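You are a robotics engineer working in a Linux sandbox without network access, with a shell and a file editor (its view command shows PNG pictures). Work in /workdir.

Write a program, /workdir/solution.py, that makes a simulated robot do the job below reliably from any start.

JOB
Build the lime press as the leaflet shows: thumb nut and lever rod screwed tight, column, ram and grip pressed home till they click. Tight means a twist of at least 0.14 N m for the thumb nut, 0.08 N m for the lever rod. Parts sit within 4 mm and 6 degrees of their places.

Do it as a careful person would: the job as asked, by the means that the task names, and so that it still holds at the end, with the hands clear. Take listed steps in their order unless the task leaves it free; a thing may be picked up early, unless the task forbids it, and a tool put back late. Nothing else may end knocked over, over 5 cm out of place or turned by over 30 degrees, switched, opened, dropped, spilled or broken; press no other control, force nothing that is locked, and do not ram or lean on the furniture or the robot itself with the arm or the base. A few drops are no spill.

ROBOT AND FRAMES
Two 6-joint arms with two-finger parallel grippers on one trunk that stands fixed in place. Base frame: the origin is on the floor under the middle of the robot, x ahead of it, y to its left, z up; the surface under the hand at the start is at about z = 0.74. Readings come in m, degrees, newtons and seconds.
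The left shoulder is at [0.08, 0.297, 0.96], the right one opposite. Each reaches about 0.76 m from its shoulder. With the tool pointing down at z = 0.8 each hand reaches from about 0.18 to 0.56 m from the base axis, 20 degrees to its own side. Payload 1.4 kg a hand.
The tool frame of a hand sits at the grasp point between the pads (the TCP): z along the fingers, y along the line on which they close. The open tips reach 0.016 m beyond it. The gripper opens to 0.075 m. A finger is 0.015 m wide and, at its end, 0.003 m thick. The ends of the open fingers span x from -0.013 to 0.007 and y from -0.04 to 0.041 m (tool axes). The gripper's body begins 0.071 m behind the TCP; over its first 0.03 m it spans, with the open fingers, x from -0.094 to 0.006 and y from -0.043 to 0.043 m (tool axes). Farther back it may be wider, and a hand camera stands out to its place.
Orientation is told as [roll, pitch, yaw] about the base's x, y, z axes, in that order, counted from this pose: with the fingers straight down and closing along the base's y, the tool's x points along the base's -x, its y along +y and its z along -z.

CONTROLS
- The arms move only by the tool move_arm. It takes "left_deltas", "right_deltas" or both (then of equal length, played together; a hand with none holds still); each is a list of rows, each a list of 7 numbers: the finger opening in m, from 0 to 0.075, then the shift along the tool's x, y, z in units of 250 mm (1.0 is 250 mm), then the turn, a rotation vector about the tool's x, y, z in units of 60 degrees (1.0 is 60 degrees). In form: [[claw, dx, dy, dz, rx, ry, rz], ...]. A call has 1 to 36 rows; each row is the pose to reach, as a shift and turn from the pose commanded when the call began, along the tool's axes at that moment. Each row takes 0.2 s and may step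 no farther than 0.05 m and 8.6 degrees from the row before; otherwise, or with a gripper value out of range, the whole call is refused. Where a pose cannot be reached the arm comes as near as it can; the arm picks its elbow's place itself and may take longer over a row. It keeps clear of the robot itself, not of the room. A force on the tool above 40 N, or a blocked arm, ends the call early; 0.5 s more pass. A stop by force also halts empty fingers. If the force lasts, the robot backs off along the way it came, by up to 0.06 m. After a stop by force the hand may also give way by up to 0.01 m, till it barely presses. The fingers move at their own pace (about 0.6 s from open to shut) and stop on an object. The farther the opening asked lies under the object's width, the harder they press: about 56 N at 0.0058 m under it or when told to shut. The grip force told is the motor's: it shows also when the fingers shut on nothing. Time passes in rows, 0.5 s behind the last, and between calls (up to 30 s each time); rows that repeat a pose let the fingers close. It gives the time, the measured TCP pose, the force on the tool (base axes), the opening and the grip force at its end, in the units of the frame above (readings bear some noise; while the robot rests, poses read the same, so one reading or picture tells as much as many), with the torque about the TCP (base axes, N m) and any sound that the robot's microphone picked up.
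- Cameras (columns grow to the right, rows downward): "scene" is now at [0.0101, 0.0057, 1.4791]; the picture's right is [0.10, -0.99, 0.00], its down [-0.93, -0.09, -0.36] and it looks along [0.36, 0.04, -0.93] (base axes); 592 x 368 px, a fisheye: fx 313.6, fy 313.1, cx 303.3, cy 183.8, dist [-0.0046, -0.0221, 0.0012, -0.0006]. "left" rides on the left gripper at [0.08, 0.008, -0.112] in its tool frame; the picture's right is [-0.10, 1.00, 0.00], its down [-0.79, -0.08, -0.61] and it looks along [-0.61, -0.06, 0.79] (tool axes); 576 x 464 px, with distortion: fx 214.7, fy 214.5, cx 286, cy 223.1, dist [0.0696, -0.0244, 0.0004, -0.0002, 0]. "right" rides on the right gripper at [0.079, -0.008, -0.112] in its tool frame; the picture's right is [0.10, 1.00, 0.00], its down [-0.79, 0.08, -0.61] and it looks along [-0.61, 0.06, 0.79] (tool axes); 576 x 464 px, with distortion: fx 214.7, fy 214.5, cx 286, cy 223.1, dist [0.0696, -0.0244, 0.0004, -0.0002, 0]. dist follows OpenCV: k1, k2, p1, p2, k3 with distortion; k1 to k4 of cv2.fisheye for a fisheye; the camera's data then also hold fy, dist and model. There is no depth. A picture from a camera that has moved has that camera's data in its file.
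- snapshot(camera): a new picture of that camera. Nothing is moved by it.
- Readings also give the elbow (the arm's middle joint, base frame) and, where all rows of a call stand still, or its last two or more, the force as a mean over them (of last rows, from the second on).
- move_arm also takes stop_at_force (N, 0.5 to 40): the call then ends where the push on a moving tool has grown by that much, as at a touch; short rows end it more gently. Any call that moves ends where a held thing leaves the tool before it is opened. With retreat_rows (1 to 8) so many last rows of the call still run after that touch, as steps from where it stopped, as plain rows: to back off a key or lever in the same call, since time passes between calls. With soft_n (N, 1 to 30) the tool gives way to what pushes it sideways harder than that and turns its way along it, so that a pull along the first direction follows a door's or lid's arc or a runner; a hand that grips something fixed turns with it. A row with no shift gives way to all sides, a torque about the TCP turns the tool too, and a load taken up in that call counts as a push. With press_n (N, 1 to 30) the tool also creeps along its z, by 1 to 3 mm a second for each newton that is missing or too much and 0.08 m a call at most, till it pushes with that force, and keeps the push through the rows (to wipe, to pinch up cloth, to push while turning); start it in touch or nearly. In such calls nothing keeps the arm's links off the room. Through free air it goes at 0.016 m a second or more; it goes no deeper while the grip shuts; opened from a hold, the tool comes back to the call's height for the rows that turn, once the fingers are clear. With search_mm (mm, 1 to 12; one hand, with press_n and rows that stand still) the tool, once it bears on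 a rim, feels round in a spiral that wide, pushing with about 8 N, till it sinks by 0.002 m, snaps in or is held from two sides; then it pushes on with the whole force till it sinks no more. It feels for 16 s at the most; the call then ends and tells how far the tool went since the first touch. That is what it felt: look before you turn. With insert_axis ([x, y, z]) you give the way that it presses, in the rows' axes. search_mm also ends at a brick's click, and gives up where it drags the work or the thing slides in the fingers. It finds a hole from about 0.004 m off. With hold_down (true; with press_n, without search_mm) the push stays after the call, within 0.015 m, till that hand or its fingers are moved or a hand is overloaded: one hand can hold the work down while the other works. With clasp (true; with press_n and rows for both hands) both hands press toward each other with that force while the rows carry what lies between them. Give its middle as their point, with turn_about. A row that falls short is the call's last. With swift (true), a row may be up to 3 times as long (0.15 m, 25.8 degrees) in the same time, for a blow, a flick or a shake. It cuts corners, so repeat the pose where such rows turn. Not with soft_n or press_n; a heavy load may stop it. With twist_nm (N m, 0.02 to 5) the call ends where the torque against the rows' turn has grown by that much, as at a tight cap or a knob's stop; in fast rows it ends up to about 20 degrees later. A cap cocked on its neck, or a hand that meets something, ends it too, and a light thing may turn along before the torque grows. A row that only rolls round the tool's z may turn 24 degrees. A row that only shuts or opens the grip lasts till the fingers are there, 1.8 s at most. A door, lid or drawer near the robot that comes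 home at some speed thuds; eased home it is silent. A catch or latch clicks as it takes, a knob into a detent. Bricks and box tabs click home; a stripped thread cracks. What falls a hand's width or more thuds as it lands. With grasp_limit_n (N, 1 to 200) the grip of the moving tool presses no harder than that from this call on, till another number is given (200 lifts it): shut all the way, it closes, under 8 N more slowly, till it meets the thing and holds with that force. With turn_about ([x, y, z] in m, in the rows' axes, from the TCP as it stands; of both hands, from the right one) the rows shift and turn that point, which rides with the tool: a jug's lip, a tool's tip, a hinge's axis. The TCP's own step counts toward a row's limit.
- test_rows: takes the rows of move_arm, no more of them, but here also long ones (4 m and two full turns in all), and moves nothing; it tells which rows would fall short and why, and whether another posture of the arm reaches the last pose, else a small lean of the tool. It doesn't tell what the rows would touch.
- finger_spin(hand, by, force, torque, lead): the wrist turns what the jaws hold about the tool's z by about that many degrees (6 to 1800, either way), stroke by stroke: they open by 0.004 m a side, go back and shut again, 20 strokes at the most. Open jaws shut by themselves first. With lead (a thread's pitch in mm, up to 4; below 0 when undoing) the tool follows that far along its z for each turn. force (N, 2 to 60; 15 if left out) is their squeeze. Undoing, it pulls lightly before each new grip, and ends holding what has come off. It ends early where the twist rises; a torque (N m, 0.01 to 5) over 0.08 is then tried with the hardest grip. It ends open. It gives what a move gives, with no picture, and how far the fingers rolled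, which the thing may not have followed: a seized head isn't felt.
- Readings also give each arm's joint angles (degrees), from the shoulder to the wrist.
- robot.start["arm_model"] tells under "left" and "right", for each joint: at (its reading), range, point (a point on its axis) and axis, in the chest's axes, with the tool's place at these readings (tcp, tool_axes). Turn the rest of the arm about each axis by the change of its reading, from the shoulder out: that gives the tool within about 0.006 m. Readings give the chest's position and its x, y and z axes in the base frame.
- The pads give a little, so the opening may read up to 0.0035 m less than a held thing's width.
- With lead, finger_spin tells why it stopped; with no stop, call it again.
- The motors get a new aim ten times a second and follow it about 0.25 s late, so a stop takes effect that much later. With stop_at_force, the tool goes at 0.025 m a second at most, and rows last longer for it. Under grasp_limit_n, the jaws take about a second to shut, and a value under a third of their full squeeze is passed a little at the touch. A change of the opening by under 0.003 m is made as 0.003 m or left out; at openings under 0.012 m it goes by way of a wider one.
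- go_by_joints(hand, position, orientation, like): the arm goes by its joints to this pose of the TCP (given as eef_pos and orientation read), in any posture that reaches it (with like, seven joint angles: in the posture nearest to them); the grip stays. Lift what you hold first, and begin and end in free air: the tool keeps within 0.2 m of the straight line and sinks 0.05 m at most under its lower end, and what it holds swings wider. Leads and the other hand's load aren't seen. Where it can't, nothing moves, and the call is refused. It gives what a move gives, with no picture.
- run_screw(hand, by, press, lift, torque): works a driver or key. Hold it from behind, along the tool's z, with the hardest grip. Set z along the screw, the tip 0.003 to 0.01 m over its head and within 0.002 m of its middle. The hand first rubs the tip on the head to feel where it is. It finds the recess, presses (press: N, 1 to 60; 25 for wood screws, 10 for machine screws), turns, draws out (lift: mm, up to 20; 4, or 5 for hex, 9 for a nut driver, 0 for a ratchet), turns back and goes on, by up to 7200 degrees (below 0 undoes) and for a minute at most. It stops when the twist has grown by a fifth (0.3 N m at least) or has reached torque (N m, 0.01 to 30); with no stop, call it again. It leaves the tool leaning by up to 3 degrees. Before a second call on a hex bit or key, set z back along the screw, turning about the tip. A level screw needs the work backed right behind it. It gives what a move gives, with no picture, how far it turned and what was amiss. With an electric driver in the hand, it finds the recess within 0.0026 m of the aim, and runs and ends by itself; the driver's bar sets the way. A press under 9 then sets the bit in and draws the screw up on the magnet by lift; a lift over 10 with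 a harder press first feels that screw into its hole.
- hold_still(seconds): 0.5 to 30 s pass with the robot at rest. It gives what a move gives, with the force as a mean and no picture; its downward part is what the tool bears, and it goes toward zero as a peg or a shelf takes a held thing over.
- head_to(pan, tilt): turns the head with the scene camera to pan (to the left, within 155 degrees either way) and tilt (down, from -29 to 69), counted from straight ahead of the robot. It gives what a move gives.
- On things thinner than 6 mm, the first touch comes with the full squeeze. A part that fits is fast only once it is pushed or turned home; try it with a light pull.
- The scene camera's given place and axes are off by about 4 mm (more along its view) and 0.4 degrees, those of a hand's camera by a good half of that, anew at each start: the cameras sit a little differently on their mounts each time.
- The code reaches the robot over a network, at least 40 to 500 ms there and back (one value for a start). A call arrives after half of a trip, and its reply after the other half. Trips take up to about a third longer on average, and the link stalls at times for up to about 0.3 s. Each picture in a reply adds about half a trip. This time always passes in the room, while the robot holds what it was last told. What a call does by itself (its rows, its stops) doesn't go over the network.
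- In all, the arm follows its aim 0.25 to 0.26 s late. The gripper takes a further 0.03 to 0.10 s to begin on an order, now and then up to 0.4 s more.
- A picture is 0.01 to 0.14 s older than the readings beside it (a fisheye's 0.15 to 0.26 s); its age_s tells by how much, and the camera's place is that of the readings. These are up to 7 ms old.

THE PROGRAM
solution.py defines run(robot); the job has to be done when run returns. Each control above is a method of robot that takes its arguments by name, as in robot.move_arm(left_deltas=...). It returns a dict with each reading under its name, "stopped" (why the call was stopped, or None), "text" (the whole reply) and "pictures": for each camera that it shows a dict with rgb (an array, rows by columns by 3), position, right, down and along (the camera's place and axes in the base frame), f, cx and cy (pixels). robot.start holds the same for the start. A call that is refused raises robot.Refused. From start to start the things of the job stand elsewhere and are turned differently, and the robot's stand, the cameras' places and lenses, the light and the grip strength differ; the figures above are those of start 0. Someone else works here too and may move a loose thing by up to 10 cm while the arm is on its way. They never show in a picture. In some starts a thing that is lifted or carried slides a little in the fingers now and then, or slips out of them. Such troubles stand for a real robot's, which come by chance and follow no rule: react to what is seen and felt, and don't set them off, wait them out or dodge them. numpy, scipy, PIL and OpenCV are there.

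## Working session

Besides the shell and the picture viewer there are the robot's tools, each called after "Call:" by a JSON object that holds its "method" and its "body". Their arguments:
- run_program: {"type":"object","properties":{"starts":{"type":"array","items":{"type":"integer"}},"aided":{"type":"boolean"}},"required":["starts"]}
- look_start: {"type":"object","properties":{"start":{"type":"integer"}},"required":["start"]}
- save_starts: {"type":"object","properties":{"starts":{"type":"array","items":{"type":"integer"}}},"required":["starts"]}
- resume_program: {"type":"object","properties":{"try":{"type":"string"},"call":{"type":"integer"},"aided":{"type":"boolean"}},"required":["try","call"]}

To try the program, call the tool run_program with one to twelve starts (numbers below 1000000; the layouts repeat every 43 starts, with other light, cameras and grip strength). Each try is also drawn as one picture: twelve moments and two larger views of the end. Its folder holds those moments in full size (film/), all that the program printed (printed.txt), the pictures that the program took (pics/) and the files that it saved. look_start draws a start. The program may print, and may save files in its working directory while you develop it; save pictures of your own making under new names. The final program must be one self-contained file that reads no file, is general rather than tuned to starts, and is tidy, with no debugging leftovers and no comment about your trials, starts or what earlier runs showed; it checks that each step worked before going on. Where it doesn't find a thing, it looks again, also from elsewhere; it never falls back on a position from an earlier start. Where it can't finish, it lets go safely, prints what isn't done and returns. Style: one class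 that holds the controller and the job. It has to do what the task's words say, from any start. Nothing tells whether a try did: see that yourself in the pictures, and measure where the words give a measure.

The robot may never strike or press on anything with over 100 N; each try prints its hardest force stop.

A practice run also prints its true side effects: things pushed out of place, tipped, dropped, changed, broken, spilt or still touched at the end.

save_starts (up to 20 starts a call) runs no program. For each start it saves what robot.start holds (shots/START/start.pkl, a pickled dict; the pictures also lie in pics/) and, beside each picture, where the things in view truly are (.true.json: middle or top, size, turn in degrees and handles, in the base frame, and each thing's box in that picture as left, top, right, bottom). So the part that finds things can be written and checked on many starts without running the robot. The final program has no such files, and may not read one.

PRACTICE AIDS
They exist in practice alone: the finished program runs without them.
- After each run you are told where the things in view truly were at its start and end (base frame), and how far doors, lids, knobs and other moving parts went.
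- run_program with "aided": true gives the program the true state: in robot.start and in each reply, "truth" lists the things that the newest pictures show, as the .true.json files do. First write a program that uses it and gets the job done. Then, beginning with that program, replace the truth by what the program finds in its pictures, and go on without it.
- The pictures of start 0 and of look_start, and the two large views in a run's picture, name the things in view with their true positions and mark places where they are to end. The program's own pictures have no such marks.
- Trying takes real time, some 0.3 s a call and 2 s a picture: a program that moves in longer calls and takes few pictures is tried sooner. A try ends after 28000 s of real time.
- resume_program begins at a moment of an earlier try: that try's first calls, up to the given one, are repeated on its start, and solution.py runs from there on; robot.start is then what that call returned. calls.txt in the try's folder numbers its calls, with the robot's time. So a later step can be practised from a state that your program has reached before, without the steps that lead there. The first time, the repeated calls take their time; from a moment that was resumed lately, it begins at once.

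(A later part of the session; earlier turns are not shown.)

```bash
cd /workdir; cat src/d_job.py
```

```text
# ------------------------------------------------------------------ the job

MATERIAL = {"base": "green", "holder": "brown", "ring arm": "green", "gear head": "green", "sleeve": "black",
            "grip": "black",
            **dict.fromkeys(("column", "cup", "funnel", "strainer", "dome", "nut", "ram", "rod"), "steel")}
# The share of its edges by which a thing is known where it is expected, and the score that ends a search.
RECOGNISED = {"steel": 0.27, "brown": 0.33, "green": 0.38, "black": 0.48}
SURE = {"steel": 0.75, "brown": 0.75, "green": 0.88, "black": 0.85}
# Odds for a part to lie upside down: some look alike both ways, and the nut then shows few of its edges.
UPTURNED = {"sleeve": -1, "strainer": -1, "nut": 0.25}
# The things on which a part of each material can be made out if it has fallen there.
BACKDROPS = {"steel": {"holder", "base"}, "green": {"holder"}, "black": {"base"}}
LOOSE = ("holder", "ring arm", "gear head", "sleeve", "grip", "cup", "strainer", "dome", "nut")


def part(mate, seat, clear, entry, symmetry, grasps, squeeze=40, weight=0.9, catch=0, thread=0, tight=0):
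    """mate: what it goes into or onto. seat: its place on the base. clear, entry: how far above that place it is
    free, and meets its mate. symmetry: the ways in which it fits (0: round). grasps: (x, y, z, least z of
    the fingers, width, depth on the pads). All in mm; squeeze and weight in N."""
    return Record(mate=mate, seat=pose(np.array(seat) * MM), clear=clear * MM, entry=entry * MM, symmetry=symmetry,
                  grasps=np.array(grasps) * MM, squeeze=squeeze, weight=weight, catch=catch * MM,
                  thread=thread * MM, tight=tight)


PARTS = {
    "column": part("base", (50, 0, 20), 28, 28, 4, [(0, 0, z, 0, 18, 2) for z in (150, 135, 120)], 40, 1.8, catch=5),
    "cup": part("base", (-25, 0, 20), 6.2, 6.2, 0, [(0, 0, 40, 0, 51, 4)], 25),
    "ring arm": part("column", (50, 0, 100), 118, 104, 1, [(0, 0, 23, 0, 32, 13), (-32, 0, 5, 2.5, 22, 12)], 60),
    "funnel": part("ring arm", (-25, 0, 81), 28, 11, 0, [(0, 0, 34, 31.5, 57, 9)], 25),
    "strainer": part("funnel", (-25, 0, 114.4), 6.3, 6.3, 0, [(0, 0, 11, 8, 57, 9)], 25),
    "dome": part("strainer", (-24.4, 0, 118.4), 22, 7.4, 0, [(0, 0, 34, 29.5, 19, 9), (0, 0, 10, 4, 46.5, 9)]),
    "sleeve": part("column", (50, 0, 134), 84, 70, 4, [(0, 0, 25, 0, 26, 7)]),
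    "gear head": part("column", (50, 0, 172), 46, 32, 1, [(0, 0, 20, 0, 31.4, 6), (-41, -10, 19, 11, 54, 7)], 60),
    "nut": part("column", (50, 0, 204.3), 14, 14, 0, [(0, 0, 8, 4, 26.5, 8)], thread=7.5, tight=0.14),
    "ram": part("gear head", (-25, 0, 146), 58, 58, 0, [(0, 0, 78, 70, 18, 7)], catch=5),
    "rod": part("gear head", (10, -26, 184.3), 18, 18, 0, [(0, 0, 46, 0, 16, 5)], thread=2.5, tight=0.08),
    "grip": part("rod", (10, -26, 240.3), 42, 42, 0, [(0, 0, 30, 0, 23.3, 9)], catch=8),
}
LIFT = 0.055
LEAD = 1.25 * MM / (2 * np.pi)
PITCHES = (-45, -38, -30, -22, -12, 0, 15, 25, 35, 45, 55, 65, 78, 90, 105, 120)
FROM_BELOW = tuple(range(135, 301, 15))
# Where a part cannot be taken squarely, the fingers may come to it tilted and turned by so much.
SKEWS = list(itertools.product((0, -12, 12, -24, 24), (0, -12, 12, -24, 24, -34, 34)))
POOR = -1.5
SOCKETS = {"column": 0.04, "funnel": 0.012, "ram": 0.026, "rod": 0.022}
IN_HOLDER = {"column": pose((-0.072, 0, 0.014)), "funnel": pose((-0.006, 0, 0.024)), "ram": pose((0.048, 0, 0.014)),
             "rod": pose((0.088, 0, 0.014))}
TRUNK = shape([box(120, 88, 795, 860, 40, y) for y in range(-352, 353, 176)] + [cone(60, 60, 860, 1560, -30)]
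              + [cone(55, 55, 860, 990, 80, y) for y in (-297, 297)])
OPEN = 0.075
FRICTION = np.array([0.3, 0.85, 0.85, 0.6, 0.45, 0.45]) * DEG
PLAY = np.array([0.14, 0, 0, 0, 0.05, 0.03]) * DEG
GIVE = np.array([0.15, 0.1, 0.1, 0.8, 0.6, 0.3]) * DEG
# An arm's calibration: twist of the shoulder, joint offsets, flex per torque of three joints, twist of the tool.
USUAL = np.r_[np.zeros(4), -0.8 * DEG, np.zeros(7), np.array([0.05, 0.04, 0.15]) * DEG, np.zeros(6)]
DOUBT = np.r_[np.array([11, 7, 5]) * MM, np.array([0.3, 0.5, 0.6, 0.6, 0.6, 0.9, 2.8, 2.5, 2.5]) * DEG,
              np.array([0.015, 0.02, 0.12]) * DEG, np.full(3, 1.2 * MM), np.full(3, 0.3 * DEG)]
JITTER = spread(0.5, 0.13)
IDLE_TWIST = 0.055
TOUCH = 4.0
NEIGHBOURS = shape([box(300, 200, 0, 90, 50, 680), box(150, 200, 0, 300, 300, 750)])
SLID = spread(np.array([3.5, 0.6, 3.5]), np.array([1, 6, 1]))
SEAT_PLAY = np.r_[np.full(3, 1.5 * MM), np.array([2, 2, 2.5]) * DEG]
IN_HAND = spread(np.array([1.2, 0.6, 1.2]), np.array([0.5, 1.2, 0.5]))


class Trouble(Exception):
    """A step did not work out."""


class PressBuilder:
    def __init__(self, robot):
        self.robot = robot
        self.reply = robot.start
        self.random = np.random.default_rng(0)
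        self.arms = {side: self.make_arm(side) for side in HANDS}
        self.things = {}
        self.lost = set()
        self.handled = set()
        self.bench = None
        self.clutter = []
        self.racked = dict(IN_HOLDER)
        self.built = {}
        self.mishaps = []
        self.unscrewed = {name: spec.thread for name, spec in PARTS.items()}
        self.snapped = False

    # -------------------------------------------------------------- knowing where the arms are

    def make_arm(self, side):
        start = self.robot.start
        joints = np.array(start["arm_model"][side]["point"]) + start["chest position"]
        arm = Record(side=side, shoulder=pose((*joints[0, :2], joints[1, 2])), calibration=USUAL.copy(),
                     cov=np.diag(DOUBT ** 2), sightings=[], friction=FRICTION.copy(), bias=np.zeros(6),
                     heading=np.zeros(6), opening=OPEN, held=None, fingers=np.eye(4), trim=np.eye(4),
                     watching=False, anchored=False)
        arm.q = arm.aim = self.read_joints(arm)
        arm.mount = inv(self.read_tool(side)) @ make_view(start["pictures"][side]).pose
        return arm

    def read_tool(self, side):
        turn = Rotation.from_euler("xyz", self.reply[side + "_orientation"], degrees=True)
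        return pose(self.reply[side + "_eef_pos"], turn.as_matrix() @ np.diag([-1.0, 1.0, -1.0]))

    def read_joints(self, arm):
        return posture(inv(arm.shoulder) @ self.read_tool(arm.side))

    def width(self, arm):
        return self.reply[arm.side + "_gripper_width"]

    def links(self, arm, q, calibration):
        bent = q + calibration[6:12] + weight_torque(q) * np.r_[0, calibration[12:15], 0, 0]
        return arm.shoulder @ twist(calibration[:6]) @ chain(bent)

    def tool(self, arm, q=None, calibration=None):
        """Where the tool truly is at these joint angles."""
        c = arm.calibration if calibration is None else calibration
        return self.links(arm, arm.q if q is None else q, c)[..., 6, :, :] @ twist(c[15:]) @ arm.trim

    def solve(self, arm, tools):
        """The joint angles at which the tool truly has these poses."""
        c = arm.calibration
        q = posture(inv(arm.shoulder @ twist(c[:6])) @ tools @ inv(twist(c[15:]) @ arm.trim)) - c[6:12]
        return q - weight_torque(q) * np.r_[0, c[12:15], 0, 0]

    def camera(self, arm):
        """The hand camera's true pose in the tool frame."""
        return inv(arm.fingers) @ arm.mount

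    def sensitivity(self, arm, q, frame):
        """Twists of the tool, in frame, for each number of the calibration."""
        back = np.linalg.inv(self.tool(arm, q)) @ frame
        change = np.array([inv(frame) @ self.tool(arm, q, arm.calibration + 1e-6 * unit) @ back
                           for unit in np.eye(len(USUAL))])
        return np.moveaxis(change[..., [0, 1, 2, 2, 0, 1], [3, 3, 3, 1, 2, 0]], 0, -1) / 1e-6

    def doubt(self, arm, frame, touching=False):
        """Covariance of the tool's pose as a twist of frame; a touch bends the arm unseen by the motors."""
        slope = self.sensitivity(arm, arm.q, frame)
        cov = slope @ arm.cov @ slope.T + carried(JITTER, inv(frame) @ self.tool(arm))
        if touching:
            give = adjoint(inv(frame) @ pose(self.tool(arm)[:3, 3])) @ jacobian(arm.q) * GIVE
            cov = cov + give @ give.T
        return cov

    def recalibrate(self, arm):
        """Fits the arm's calibration to all the tool poses that its camera has measured."""
        for _ in range(4):
            info, pull = np.diag(DOUBT ** -2), (USUAL - arm.calibration) / DOUBT ** 2
            for q, tool, weight in arm.sightings:
                error = -untwist(inv(tool) @ self.tool(arm, q))
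                slope = self.sensitivity(arm, q, tool)
                weight = weight / (1 + error @ weight @ error / 30) if len(arm.sightings) > 4 else weight
                info, pull = info + slope.T @ weight @ slope, pull + slope.T @ weight @ error
            arm.cov = np.linalg.inv(info)
            arm.calibration = arm.calibration + arm.cov @ pull

    # -------------------------------------------------------------- moving

    def other(self, arm):
        return self.arms["right" if arm.side == "left" else "left"]

    def take_reply(self, reply):
        self.reply = reply
        self.snapped |= "snap" in reply["text"]
        for arm in self.arms.values():
            read = self.read_joints(arm)
            arm.q = np.clip(arm.q, read - PLAY, read + PLAY)

    def anchor(self, arm):
        """Commands the pose that the arm has, so that the rows start from a known one."""
        side, arm.aim, arm.heading, arm.anchored = arm.side, self.read_joints(arm), np.zeros(6), False
        with contextlib.suppress(self.robot.Refused):
            self.take_reply(self.robot.go_by_joints(hand=side, position=self.reply[side + "_eef_pos"],
                                                    orientation=self.reply[side + "_orientation"],
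                                                    like=self.reply[side + "_joint angles"]))
            arm.anchored = True

    def send(self, arm, aims, **options):
        """Commands these joint angles in turn."""
        steps, last = [], arm.aim
        for aim in aims:
            change = untwist(inv(chain(last)[6]) @ chain(aim)[6])
            count = 1 + int(max(norm(change[:3]) / 0.04, norm(change[3:]) / (7 * DEG)))
            steps += list(np.linspace(last, aim, count + 1)[1:])
            last = aim
        for first in range(0, len(steps), 36):
            batch = np.array(steps[first:first + 36])
            rows = [[float(arm.opening), *(untwist(T) / np.repeat([0.25, 60 * DEG], 3)).tolist()]
                    for T in inv(chain(arm.aim)[6]) @ chain(batch)[:, 6]]
            self.take_reply(self.robot.move_arm(**{arm.side + "_deltas": rows}, **options))
            arm.aim = batch[-1]
            text = self.reply["text"]
            why = self.reply["stopped"] or "leant" in text and "it touched something"
            if why or "out of reach" in text:
                self.anchor(arm)
                if why or any(float(short) > 0.006 for short in re.findall(r"short by ([\d.]+) m", text)):
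                    raise Trouble(f"the {arm.side} arm fell short: {why or 'a pose was out of reach'}")

    def push(self, arm, force, q, point=(0, 0, 0)):
        """What to add to the joints' aims for a downward force through a point of the held part."""
        lever = chain(q)[6, :3, :3] @ apply(arm.held.pose, point)
        return jacobian(q).T @ np.r_[-force * UP, np.cross(lever, -force * UP)] / STIFFNESS

    def holding(self, arm, q):
        """The aim that would keep the arm and its load in this posture if the joints had no friction."""
        if not arm.held or arm.opening:
            return q + arm.bias
        return q + arm.bias - self.push(arm, PARTS[arm.held.name].weight, q, SHAPES[arm.held.name].middle)

    def strain(self, arm):
        """The force with which the tool bears on something, from how far the joints trail their aims."""
        lag, slack, root = arm.aim - self.holding(arm, arm.q), arm.friction + PLAY, np.sqrt(STIFFNESS)
        return norm(np.linalg.pinv((jacobian(arm.q)[:3] / root).T) @ ((lag - np.clip(lag, -slack, slack)) * root))

    def drive(self, arm, path, push=0, learn=False, **options):
        """Follows a path of joint angles, leading each joint by its friction; push is added to the aims."""
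        aims, last = [], arm.q
        for q in path:
            moving = np.abs(q - last) > 0.04 * DEG
            arm.heading = np.where(moving, np.sign(q - last), arm.heading)
            last = np.where(moving, q, last)
            aims.append(self.holding(arm, q) + arm.heading * (arm.friction + PLAY))
        aims, before = list(np.array(aims) + push), arm.q
        if len(path) > 3:
            arm.q = path[-1] - 3 * PLAY * arm.heading
        self.send(arm, aims + aims[-1:], **options)
        if learn and self.strain(arm) < TOUCH:
            moved = np.abs(arm.q - (path[-4] if len(path) > 3 else before)) > 0.3 * DEG
            short = np.clip(path[-1] - arm.q, -DEG, DEG) * moved
            arm.bias += 0.4 * short
            arm.friction = np.clip(arm.friction + 0.15 * short * arm.heading, 0.3 * FRICTION, 2.5 * FRICTION)

    def straight(self, arm, start, goal, step=0.01):
        """Joint angles along a straight move of the tool."""
        shift, turn = goal[:3, 3] - start[:3, 3], untwist(inv(start) @ goal)[3:]
        count = 1 + int(max(norm(shift) / step, norm(turn) / (step * 5)))
        path = self.solve(arm, np.array([shifted(start, shift * k) @ twist(np.r_[0, 0, 0, turn * k])
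                                         for k in np.arange(1, count + 1) / count]))
        if leeway(path).min() < -1 * DEG:
            raise Trouble(f"the {arm.side} arm cannot reach that far")
        return path

    def slide(self, arm, goal, step=0.01, **options):
        self.drive(arm, self.straight(arm, self.tool(arm), goal, step), **options)

    def settle(self, arm, goal, point=None, within=0.5 * MM):
        """Trims the tool's pose till a point that rides with it is on the arc that the shoulder dips along."""
        point = goal[:3, 3] if point is None else point
        rider, lead = inv(goal) @ pose(point), 0.7 * arm.friction + PLAY
        for _ in range(9):
            if self.strain(arm) > TOUCH:
                return
            error = -untwist(pose(-point) @ self.tool(arm) @ rider)
            slope = adjoint(pose(self.tool(arm)[:3, 3] - point)) @ jacobian(arm.q)
            weights = np.diag(1 / np.array([within, within, 1.6 * MM, 0.7 * DEG, 0.7 * DEG, 0.8 * DEG]))
            weights[:2, 2] = -slope[:2, 1] / slope[2, 1] / within
            error, slope = weights @ error, weights @ slope
            if max(norm(error[:2]), np.abs(error[2:]).max()) < 1:
                break
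            reluctance = np.diag([12.0, 6, 12, 1, 1, 2]) / DEG ** 2
            change = np.linalg.solve(slope.T @ slope + reluctance, slope.T @ error)
            wanted = np.abs(change) > np.array([0.12, 0.12, 0.12, 0.03, 0.03, 0.15]) * DEG
            change[wanted] = np.linalg.solve((slope.T @ slope + reluctance)[np.ix_(wanted, wanted)],
                                             (slope.T @ error)[wanted])
            heading = np.where(wanted, np.sign(change), arm.heading)
            aim = arm.aim + wanted * change + (heading - arm.heading) * lead
            arm.heading, lead = heading, np.where(heading * arm.heading < 0, 0.7 * lead, lead)
            self.send(arm, [aim])
        extra = arm.aim - self.holding(arm, arm.q) - arm.heading * (arm.friction + PLAY)
        arm.bias += np.clip(0.5 * extra, -DEG / 3, DEG / 3)

    def dipped(self, q, depth):
        """The posture in which the shoulder alone has lowered the tool by depth."""
        return q - np.eye(6)[1] * depth / jacobian(q)[2, 1]

    def set_fingers(self, arm, opening, **options):
        """Opens the fingers, or shuts them till they press."""
        arm.opening = opening
        for _ in range(3):
            self.send(arm, [arm.aim] * 2, **options)
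            if abs(self.width(arm) - opening) < 3 * MM or not opening and self.reply[arm.side + "_gripper_force"] > 15:
                break

    # -------------------------------------------------------------- keeping clear

    def bodies(self, names=None):
        return [(SHAPES[name], T) for name, T in self.things.items() if names is None or name in names]

    def balls(self, arm, q, opening, load=None, calibration=None):
        """Centres (by posture) and radii of balls that cover the arm, its hand and a (shape, pose) load."""
        hand = hand_balls(round(opening, 3))
        if load:
            hand = np.vstack([hand, np.c_[apply(load[1], load[0].skin), np.zeros(len(load[0].skin))]])
        calibration = arm.calibration if calibration is None else calibration
        tools = self.tool(arm, q, calibration)
        links = np.einsum("nkij,kj->nki", self.links(arm, q, calibration)[:, LINK_BALLS[:, 0].astype(int), :3],
                          np.c_[LINK_BALLS[:, 1:4] * MM, np.ones(len(LINK_BALLS))])
        centres = hand[:, :3] @ tools[:, :3, :3].transpose(0, 2, 1) + tools[:, None, :3, 3]
        return np.concatenate([centres, links], 1), np.r_[hand[:, 3], LINK_BALLS[:, 4] * MM]

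    def load(self, arm):
        return arm.held and (SHAPES[arm.held.name], arm.held.pose)

    def clearance(self, arm, q, opening=None, load=None, without=(), table=True, alone=False):
        """Least distance, up to 5 cm, from everything else in each of these postures.

        The robot guards its trunk by its motors' angles, for open fingers and with a margin; that counts too.
        """
        centres, radii = self.balls(arm, q, OPEN, calibration=0 * USUAL)
        gaps = [least_gap(centres, radii + 5 * MM, [(TRUNK, np.eye(4))])]
        centres, radii = self.balls(arm, q, self.width(arm) if opening is None else opening, load)
        trunk = TRUNK, pose((7 * MM, 0, 2 * MM))
        gaps.append(least_gap(centres, radii, [*self.bodies(set(self.things) - set(without)), *self.clutter, trunk]))
        if table:
            gaps.append((centres[..., 2] - TABLE - radii).min(1))
        if not alone:
            partner = self.other(arm)
            others, sizes = self.balls(partner, partner.q[None], self.width(partner), self.load(partner))
            for big in (sizes > 0.03, sizes <= 0.03):
                apart = cKDTree(others[0][big]).query(centres, distance_upper_bound=0.16)[0]
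                gaps.append((apart - sizes[big].max() - radii - 0.01).min(1))
        return np.min(gaps, 0)

    def joint_line(self, start, goal):
        """Postures from start to goal, close enough for one row each."""
        tools = chain(np.linspace(start, goal, 9))[:, 6]
        length = max(norm(np.diff(tools[:, :3, 3], axis=0)).sum() / 0.028, np.abs(goal - start).max() / (5 * DEG))
        return np.linspace(start, goal, 2 + int(length))[1:]

    def route(self, arm, goal):
        """A clear path of joint angles to the goal: the direct one, or the shortest detour found."""
        start, load = arm.q, self.load(arm)
        ends = np.array([start, goal])
        tight, tips = 0.8 * self.clearance(arm, ends, load=load) - 2 * MM, chain(ends)[:, 6, :3, 3]

        def slack(postures, margin):
            """Clearance beyond the margin, which is less near a tight start or goal."""
            away = norm(chain(postures)[:, 6, None, :3, 3] - tips)
            return self.clearance(arm, postures, load=load) - np.minimum(margin, (tight + 0.2 * away).min(1))

        def through(stops, margin):
            path = np.vstack([self.joint_line(a, b) for a, b in zip((start, *stops), (*stops, goal))])
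            clear = leeway(path).min() > min(0, leeway(start)) - DEG and all(
                slack(path[k::4], margin).min() > 0 for k in range(min(4, len(path))))
            return path if clear else None

        path = through((), 0.032)
        for margin, scatter in itertools.product((0.032, 0.018), (0.03, 0.05, 0.08, 0.12, 0.16, 0.22)):
            if path is not None:
                break
            share = np.tile([[0.0], [1.0]], (100, 1)) + self.random.normal(0, 0.3, (200, 1))
            tools = self.tool(arm, start + np.clip(share, 0, 1) * (goal - start))
            tools[:, :3, 3] += scatter * (self.random.normal(0, 0.7, (200, 3)) + (-0.2, 0, 0.7))
            tools = np.array([T @ twist(np.r_[0, 0, 0, self.random.normal(0, 2 * scatter, 3)]) for T in tools])
            stops = self.solve(arm, tools)
            good = leeway(stops) > 0
            good[good] = slack(stops[good], margin) > 0.004
            detours = [(stop,) for stop in stops[good]]
            detours += list(zip(stops[0::2][good[0::2]], stops[1::2][good[1::2]]))
            detours.sort(key=lambda way: norm(np.diff([start, *way, goal], axis=0) * [2, 2, 2, 1, 1, 0.5]).sum())
            path = next((found for way in detours[:60] if (found := through(way, margin)) is not None), None)
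        if path is None:
            raise Trouble(f"no clear way for the {arm.side} arm")
        gaps = self.clearance(arm, np.vstack([start, path]), load=load)
        rows = np.ceil(0.044 / np.maximum(np.minimum(gaps[1:], gaps[:-1]), 0.015)).astype(int)
        return np.vstack([np.linspace(a, b, count + 1)[1:] for a, b, count in zip([start, *path], path, rows)])

    def travel(self, arm, goal):
        """Goes round all obstacles to a tool pose."""
        arm.trim, arm.watching = np.eye(4), False
        q = self.solve(arm, goal)
        if leeway(q) < -DEG:
            raise Trouble(f"the {arm.side} arm cannot reach that far")
        path = self.route(arm, q)
        last = path[-2] if len(path) > 1 else arm.q
        self.drive(arm, np.vstack([path[:-1], last + (q - last) * np.array([[0.55], [0.85], [1]])]), learn=True)
        if not arm.anchored:
            self.anchor(arm)

    def park(self, arm):
        """Draws the arm back to its own side, out of the way and of the head camera's view."""
        side = 1 if arm.side == "left" else -1
        goal = tool_pose((0.2, side * 0.56, 1.04), side * 55 * DEG, 35 * DEG)
        if norm(self.tool(arm)[:3, 3] - goal[:3, 3]) > 0.03:
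            self.travel(arm, goal)

    # -------------------------------------------------------------- looking

    def look(self, arm):
        """A picture from a hand's camera, with the camera's true pose and the hands blocked out."""
        view = make_view(self.robot.snapshot(camera=arm.side)["pictures"][arm.side])
        read = posture(inv(arm.shoulder) @ view.pose @ inv(arm.mount))
        arm.q = np.clip(arm.q, read - PLAY, read + PLAY)
        view.arm, view.pose = arm, self.tool(arm) @ self.camera(arm)
        for each in self.arms.values():
            block_out_hand(view, self.tool(each), self.width(each))
        return view

    def find_fingers(self, arm, picture):
        """Measures how the fingers sit before the hand's camera."""
        view = make_view(picture)
        view.pose = arm.mount
        seen = fit(view, [(finger_outline(self.width(arm)), np.eye(4))], np.eye(4),
                   spread(np.array([2, 2, 3.2]), 0.2))
        if seen.share > 0.5:
            arm.fingers = twist(seen.step)
        return seen.share > 0.5

    def places(self):
        """Where everything is, held things too."""
        return {**self.things, **{arm.held.name: self.tool(arm) @ arm.held.pose
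                                  for arm in self.arms.values() if arm.held}}

    def fit_things(self, view, names, frame, cov, places=None):
        places = places or self.places()
        return fit(view, [(SHAPES[name], places[name]) for name in names], frame, cov,
                   [(SHAPES[name], T) for name, T in places.items() if name not in names and name in SHAPES])

    def measure(self, views, frame, doubts, touching=None):
        """Corrects the poses of parts, and of the hands that look, against the rest of the press.

        doubts holds a covariance for each part, as a twist of frame. The result holds the corrected places,
        the doubts that are left, the fits of each part in all views, and which parts were recognised.
        """
        cameras = [view.arm for view in views]
        keys = [arm.side for arm in cameras] + list(doubts)
        riders = {**dict.fromkeys(self.racked, "holder"), **{arm.held.name: arm.side for arm in cameras if arm.held}}
        moves = {key: np.kron([other in (key, riders.get(key)) for other in keys], np.eye(6)) for key in keys}
        cov = block_diag(*(self.doubt(arm, frame, arm is touching) for arm in cameras), *doubts.values())
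        places = {**self.places(), **{arm.side: self.tool(arm) for arm in cameras}}
        fits, found = {name: [] for name in ("base", *doubts)}, set()
        for view, name in itertools.product(views, fits):
            mix = moves.get(name, 0) - moves[view.arm.side]
            view.pose = places[view.arm.side] @ self.camera(view.arm)
            error = (2.5 if riders.get(name) == view.arm.side else 0.9) * MM
            prior = mix @ cov @ mix.T + range_doubt(view, SHAPES[name], places[name], frame, error)
            names = [each for each in self.group(name) if each == name or each not in doubts]
            seen = self.fit_things(view, names, frame, prior, places)
            fits[name].append(seen)
            if seen.share > 0.27 and seen.count >= 25:
                found.add(name)
                gain = cov @ mix.T @ np.linalg.inv(prior)
                cov = cov - gain @ (prior - np.linalg.inv(seen.info + np.linalg.inv(prior))) @ gain.T
                places.update({key: nudged(places[key], frame, moves[key] @ gain @ seen.step) for key in keys})
        left = {key: cov[6 * k:6 * k + 6, 6 * k:6 * k + 6] for k, key in enumerate(keys)}
        return Record(places={key: places[key] for key in keys}, doubts=left, fits=fits, found=found)

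    def believe(self, places):
        """Takes over the measured poses of hands and parts."""
        for side, arm in self.arms.items():
            if side in places:
                arm.trim = twist(untwist(arm.trim @ inv(self.tool(arm)) @ places[side]))
            if arm.held and arm.held.name in places:
                arm.held.pose = inv(self.tool(arm)) @ places[arm.held.name]
        for name, T in places.items():
            if name in self.things:
                self.note(name, self.within_play(name, T) if name in self.built else T)

    def within_play(self, name, T):
        """The nearest pose that a part can have in its seat."""
        seat = self.things["base"] @ PARTS[name].seat
        return seat @ twist(np.clip(untwist(inv(seat) @ T), -SEAT_PLAY, SEAT_PLAY))

    def viewpoints(self, arm, point, distances, pitches, rolls=(0,)):
        """Reachable postures in which the hand's camera has a free view of a point."""
        tools = []
        for azimuth, pitch, roll, far in itertools.product(range(-120, 121, 15), pitches, rolls, distances):
            turn = tool_pose((0, 0, 0), azimuth * DEG, pitch * DEG) @ upright(0, 0, 0, roll * DEG)
            tools.append(shifted(turn, point - apply(turn, arm.mount[:3, 3] + far * np.array([-0.26, 0, 0.966]))))
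        q = self.solve(arm, np.array(tools))
        q = q[leeway(q) > 6 * DEG]
        return q[self.clearance(arm, q, OPEN) > 0.035] if len(q) else q

    def calibrate(self, arm):
        """Looks at the base from where the arm's errors are least known; gives the pictures."""
        base, taken = self.things["base"], []
        choices = self.viewpoints(arm, apply(base, (0, 0, 0.02)), (0.24, 0.33), (0, 15, 30, 45), (-60, 0, 60))
        while len(arm.sightings) < 7:
            if not len(choices) or len(taken) > 14:
                raise Trouble(f"the {arm.side} hand's camera does not find the base")
            slopes = self.sensitivity(arm, choices, base) / np.sqrt(np.diag(JITTER))[:, None]
            unknown = np.einsum("nij,jk,nik->n", slopes, arm.cov, slopes)
            best = np.argmax(unknown) if arm.sightings else np.argmin(norm(choices - choices.mean(0)))
            q, choices = choices[best], np.delete(choices, best, 0)
            try:
                self.travel(arm, self.tool(arm, q))
            except Trouble:
                continue
            view, cov = self.look(arm), self.doubt(arm, base)
            taken.append((view, arm.q))
            seen = self.fit_things(view, ["base"], base, cov)
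            if seen.share > 0.35 and seen.count > 150:
                held_back = np.linalg.solve(seen.info + 0.02 * np.linalg.inv(cov), np.linalg.solve(cov, seen.step))
                tool = base @ inv(twist(seen.step + held_back)) @ inv(base) @ self.tool(arm)
                noise = carried(np.linalg.inv(seen.info), inv(tool) @ base) + JITTER
                arm.sightings.append((arm.q, tool, np.linalg.inv(noise)))
                self.recalibrate(arm)
        for view, q in taken:
            view.pose = self.tool(arm, q) @ self.camera(arm)
        return [view for view, _ in taken]
```

```bash
cd /workdir; sed -n 240,385p src/e_job.py
```

```text
        for held.pose, cov, bonus in guesses:
            seen = self.measure(views, tool, {name: cov, **doubts}, arm if touching else None)
            seen.pose, seen.slid = inv(seen.places[arm.side]) @ seen.places[name], not bonus
            results.append(seen)
            seen.worth = np.mean([(this.share + this.across) / 2 * min(1, 1.3 * this.count / max(first.count, 1))
                                  for this, first in zip(seen.fits[name], results[0].fits[name])])
            off = (seen.places[name] - self.seat(name))[:3, 3]
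            sunk = norm(off[:2]) < 0.015 and off[2] < -3 * MM
            possible = seen.worth > 0.35 and not sunk and is_pinched(SHAPES[name], seen.pose, self.width(arm))
            seen.rank = seen.worth + bonus if bonus or possible else 0
        held.pose = before
        return max(results, key=lambda seen: seen.rank)

    def back_off(self, arm, far):
        """Moves the hand up, or else back along its fingers, as steeply as the arm reaches."""
        tool = self.tool(arm)
        ways = np.linspace((raised(tool, 1) - tool)[:3, 3], -tool[:3, 2], 4)
        goals = np.array([shifted(tool, far * way / norm(way)) for way in ways])
        self.slide(arm, goals[np.argmax(np.minimum(leeway(self.solve(arm, goals)), 0))])

    def release(self, arm, place, lift=LIFT):
        """Lets go of the held part, which is at this place, and rises."""
        held, arm.held = arm.held, None
        self.things[held.name] = place
        self.set_fingers(arm, min(OPEN, held.width + 0.018))
        self.back_off(arm, lift)

    def put_down(self, arm, goal, place, lift=LIFT):
        """Lowers the tool toward a pose till the held part stands at its place, and lets go."""
        self.travel(arm, raised(goal, lift))
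        self.slide(arm, raised(goal, lift - 0.02), learn=True)
        self.settle(arm, raised(goal, lift - 0.02), within=MM)
        for height in np.arange(lift - 0.025, -0.008, -0.005):
            self.slide(arm, raised(goal, height), 0.003)
            if self.strain(arm) > 0.75 * TOUCH:
                break
        self.press(arm, 0)
        self.release(arm, place)

    def put_back(self, arm):
        """Sets the held part down where it was taken."""
        held, arm.trim = arm.held, np.eye(4)
        self.park(self.other(arm))
        slip = np.eye(4) if held.racked is None else held.taken @ inv(held.pose)
        self.put_down(arm, self.tool(arm, held.posture) @ slip, held.source, held.lift)
        if held.racked is not None:
            self.racked[held.name] = held.racked

    def fetch(self, name, early=False):
        """Takes a part in a hold that also reaches its seat, setting it down and taking it anew if need be."""
        for arm in self.arms.values():
            if arm.held:
                self.put_back(arm)
        for _ in range(6):
            if self.carrier(name) in self.lost:
                self.search(self.carrier(name))
            plan = self.plan(name, early)
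            if plan is None:
                return None
            if not np.isfinite(plan.score):
                raise self.lose(name, f"neither hand can bring the {name} to its place")
            leaning = not self.is_on_table(name, self.things[name])
            if self.take(name, plan):
                if plan.stop is None:
                    return plan.arm
                self.put_down(plan.arm, plan.stop.pose @ inv(plan.arm.held.pose), plan.stop.rest)
                if leaning or not np.allclose(plan.stop.pose, plan.stop.rest):
                    self.lost.add(name)
        raise Trouble(f"the {name} cannot be brought into a good hold")

    # -------------------------------------------------------------- fitting a part

    def watch(self, watcher, point):
        """Brings the free hand's camera to a new place from where it sees a point across the other's view."""
        arm = self.other(watcher)
        choices = self.viewpoints(watcher, point, (0.2, 0.25, 0.31, 0.38), (35, 50, 65))
        if not len(choices):
            return
        eyes = (self.tool(watcher, choices) @ watcher.mount)[:, :3, 3] - point
        own = (self.tool(arm) @ arm.mount)[:3, 3] - point
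        worth = np.abs(eyes[:, 0] * own[1] - eyes[:, 1] * own[0]) / norm(eyes) ** 1.5 / norm(own[:2])
        stack = point + np.linspace(0, 0.03, 4)[:, None] * UP
        for k, eye in enumerate(eyes + point):
            covered = [hidden(form.solids, apply(inv(T), stack), apply(inv(T), eye), 4 * MM)
                       for form, T in self.bodies() if distance(form.solids, apply(inv(T), point)) > 0.012]
            worth[k] *= (1 - 0.7 * np.any(covered, 0).mean()) * min(1, norm(choices[k] - watcher.q) / (20 * DEG))
        watcher.opening = OPEN
        for k in np.argsort(-worth)[:3]:
            try:
                self.travel(watcher, self.tool(watcher, choices[k]))
                watcher.watching = True
                return
            except Trouble:
                continue

    def pictures(self, arm):
        """Pictures from this hand, and from the other if it watches."""
        return [self.look(camera) for camera in [arm] + [self.other(arm)] * self.other(arm).watching]

    def sight_load(self, arm, touching=False):
        """Measures the held part and its mate; tells whether the pictures bear the result out."""
        held, mate, doubts = arm.held, PARTS[arm.held.name].mate, {}
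        if mate not in ("base", "column"):
            play = spread(np.array([0.4, 0.4, 0.2]), np.array([0.3, 0.3, 0.5 if PARTS[mate].symmetry else 0.01]))
            doubts[mate] = carried(play, inv(self.tool(arm)) @ self.things[mate])
        seen = self.check_hold(arm, self.pictures(arm), doubts, touching)
        if "base" not in seen.found and sum(each.count for each in seen.fits["base"]) > 200:
            raise self.lose("base", "the base is not where it was")
        self.believe(seen.places)
        held.cov = seen.doubts[held.name]
        return seen.worth > 0.33

    def height(self, arm):
        """How far the held part is above its seat."""
        return (self.tool(arm) @ arm.held.pose)[2, 3] - self.seat(arm.held.name)[2, 3]

    def is_over_seat(self, arm):
        return norm((self.tool(arm) @ arm.held.pose - self.seat(arm.held.name))[:2, 3]) < 0.015

    def over_seat(self, arm, height):
        """The tool's pose with the held part this high above its seat."""
        return self.seat(arm.held.name) @ pose(height * UP) @ inv(arm.held.pose)

    def press(self, arm, force, rows=3):
        """Pushes down with this force, without moving aside."""
        push = self.push(arm, force, arm.q)
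        arm.heading = np.clip(push / arm.friction, -1, 1) * [0, 1, 1, 0, 0, 0]
        goal = self.holding(arm, arm.q) + push + arm.heading * arm.friction
        self.send(arm, [*np.linspace(arm.aim, goal, rows + 1)[1:], goal])

    def probe(self, arm, aside):
        """Sets the held part down at its mate's mouth."""
        entry = PARTS[arm.held.name].entry
        entering = self.solve(arm, shifted(self.over_seat(arm, entry), aside))
        hover = self.tool(arm, self.dipped(entering, -3.5 * MM))
        self.slide(arm, hover, 0.004)
        self.settle(arm, hover, (hover @ arm.held.pose)[:3, 3], 0.5 * MM)
        self.drive(arm, np.linspace(arm.q, self.dipped(arm.q, self.height(arm) - entry + 4.5 * MM), 5)[1:])

    def stir(self, arm, aside, radius, force=2.5):
        """Spirals out and back with a light push, so that a part that stands on a rim finds the opening."""
        tool = shifted(self.over_seat(arm, min(PARTS[arm.held.name].entry, self.height(arm))), aside)
        turn = np.linspace(0, 1, 28)[1:]
        reach = radius * np.minimum(0.3 + turn, 6 * (1 - turn))
        path = self.solve(arm, np.array([shifted(tool, r * np.array([np.cos(a), np.sin(a), 0]))
                                         for r, a in zip(reach, 6 * np.pi * turn)]))
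```

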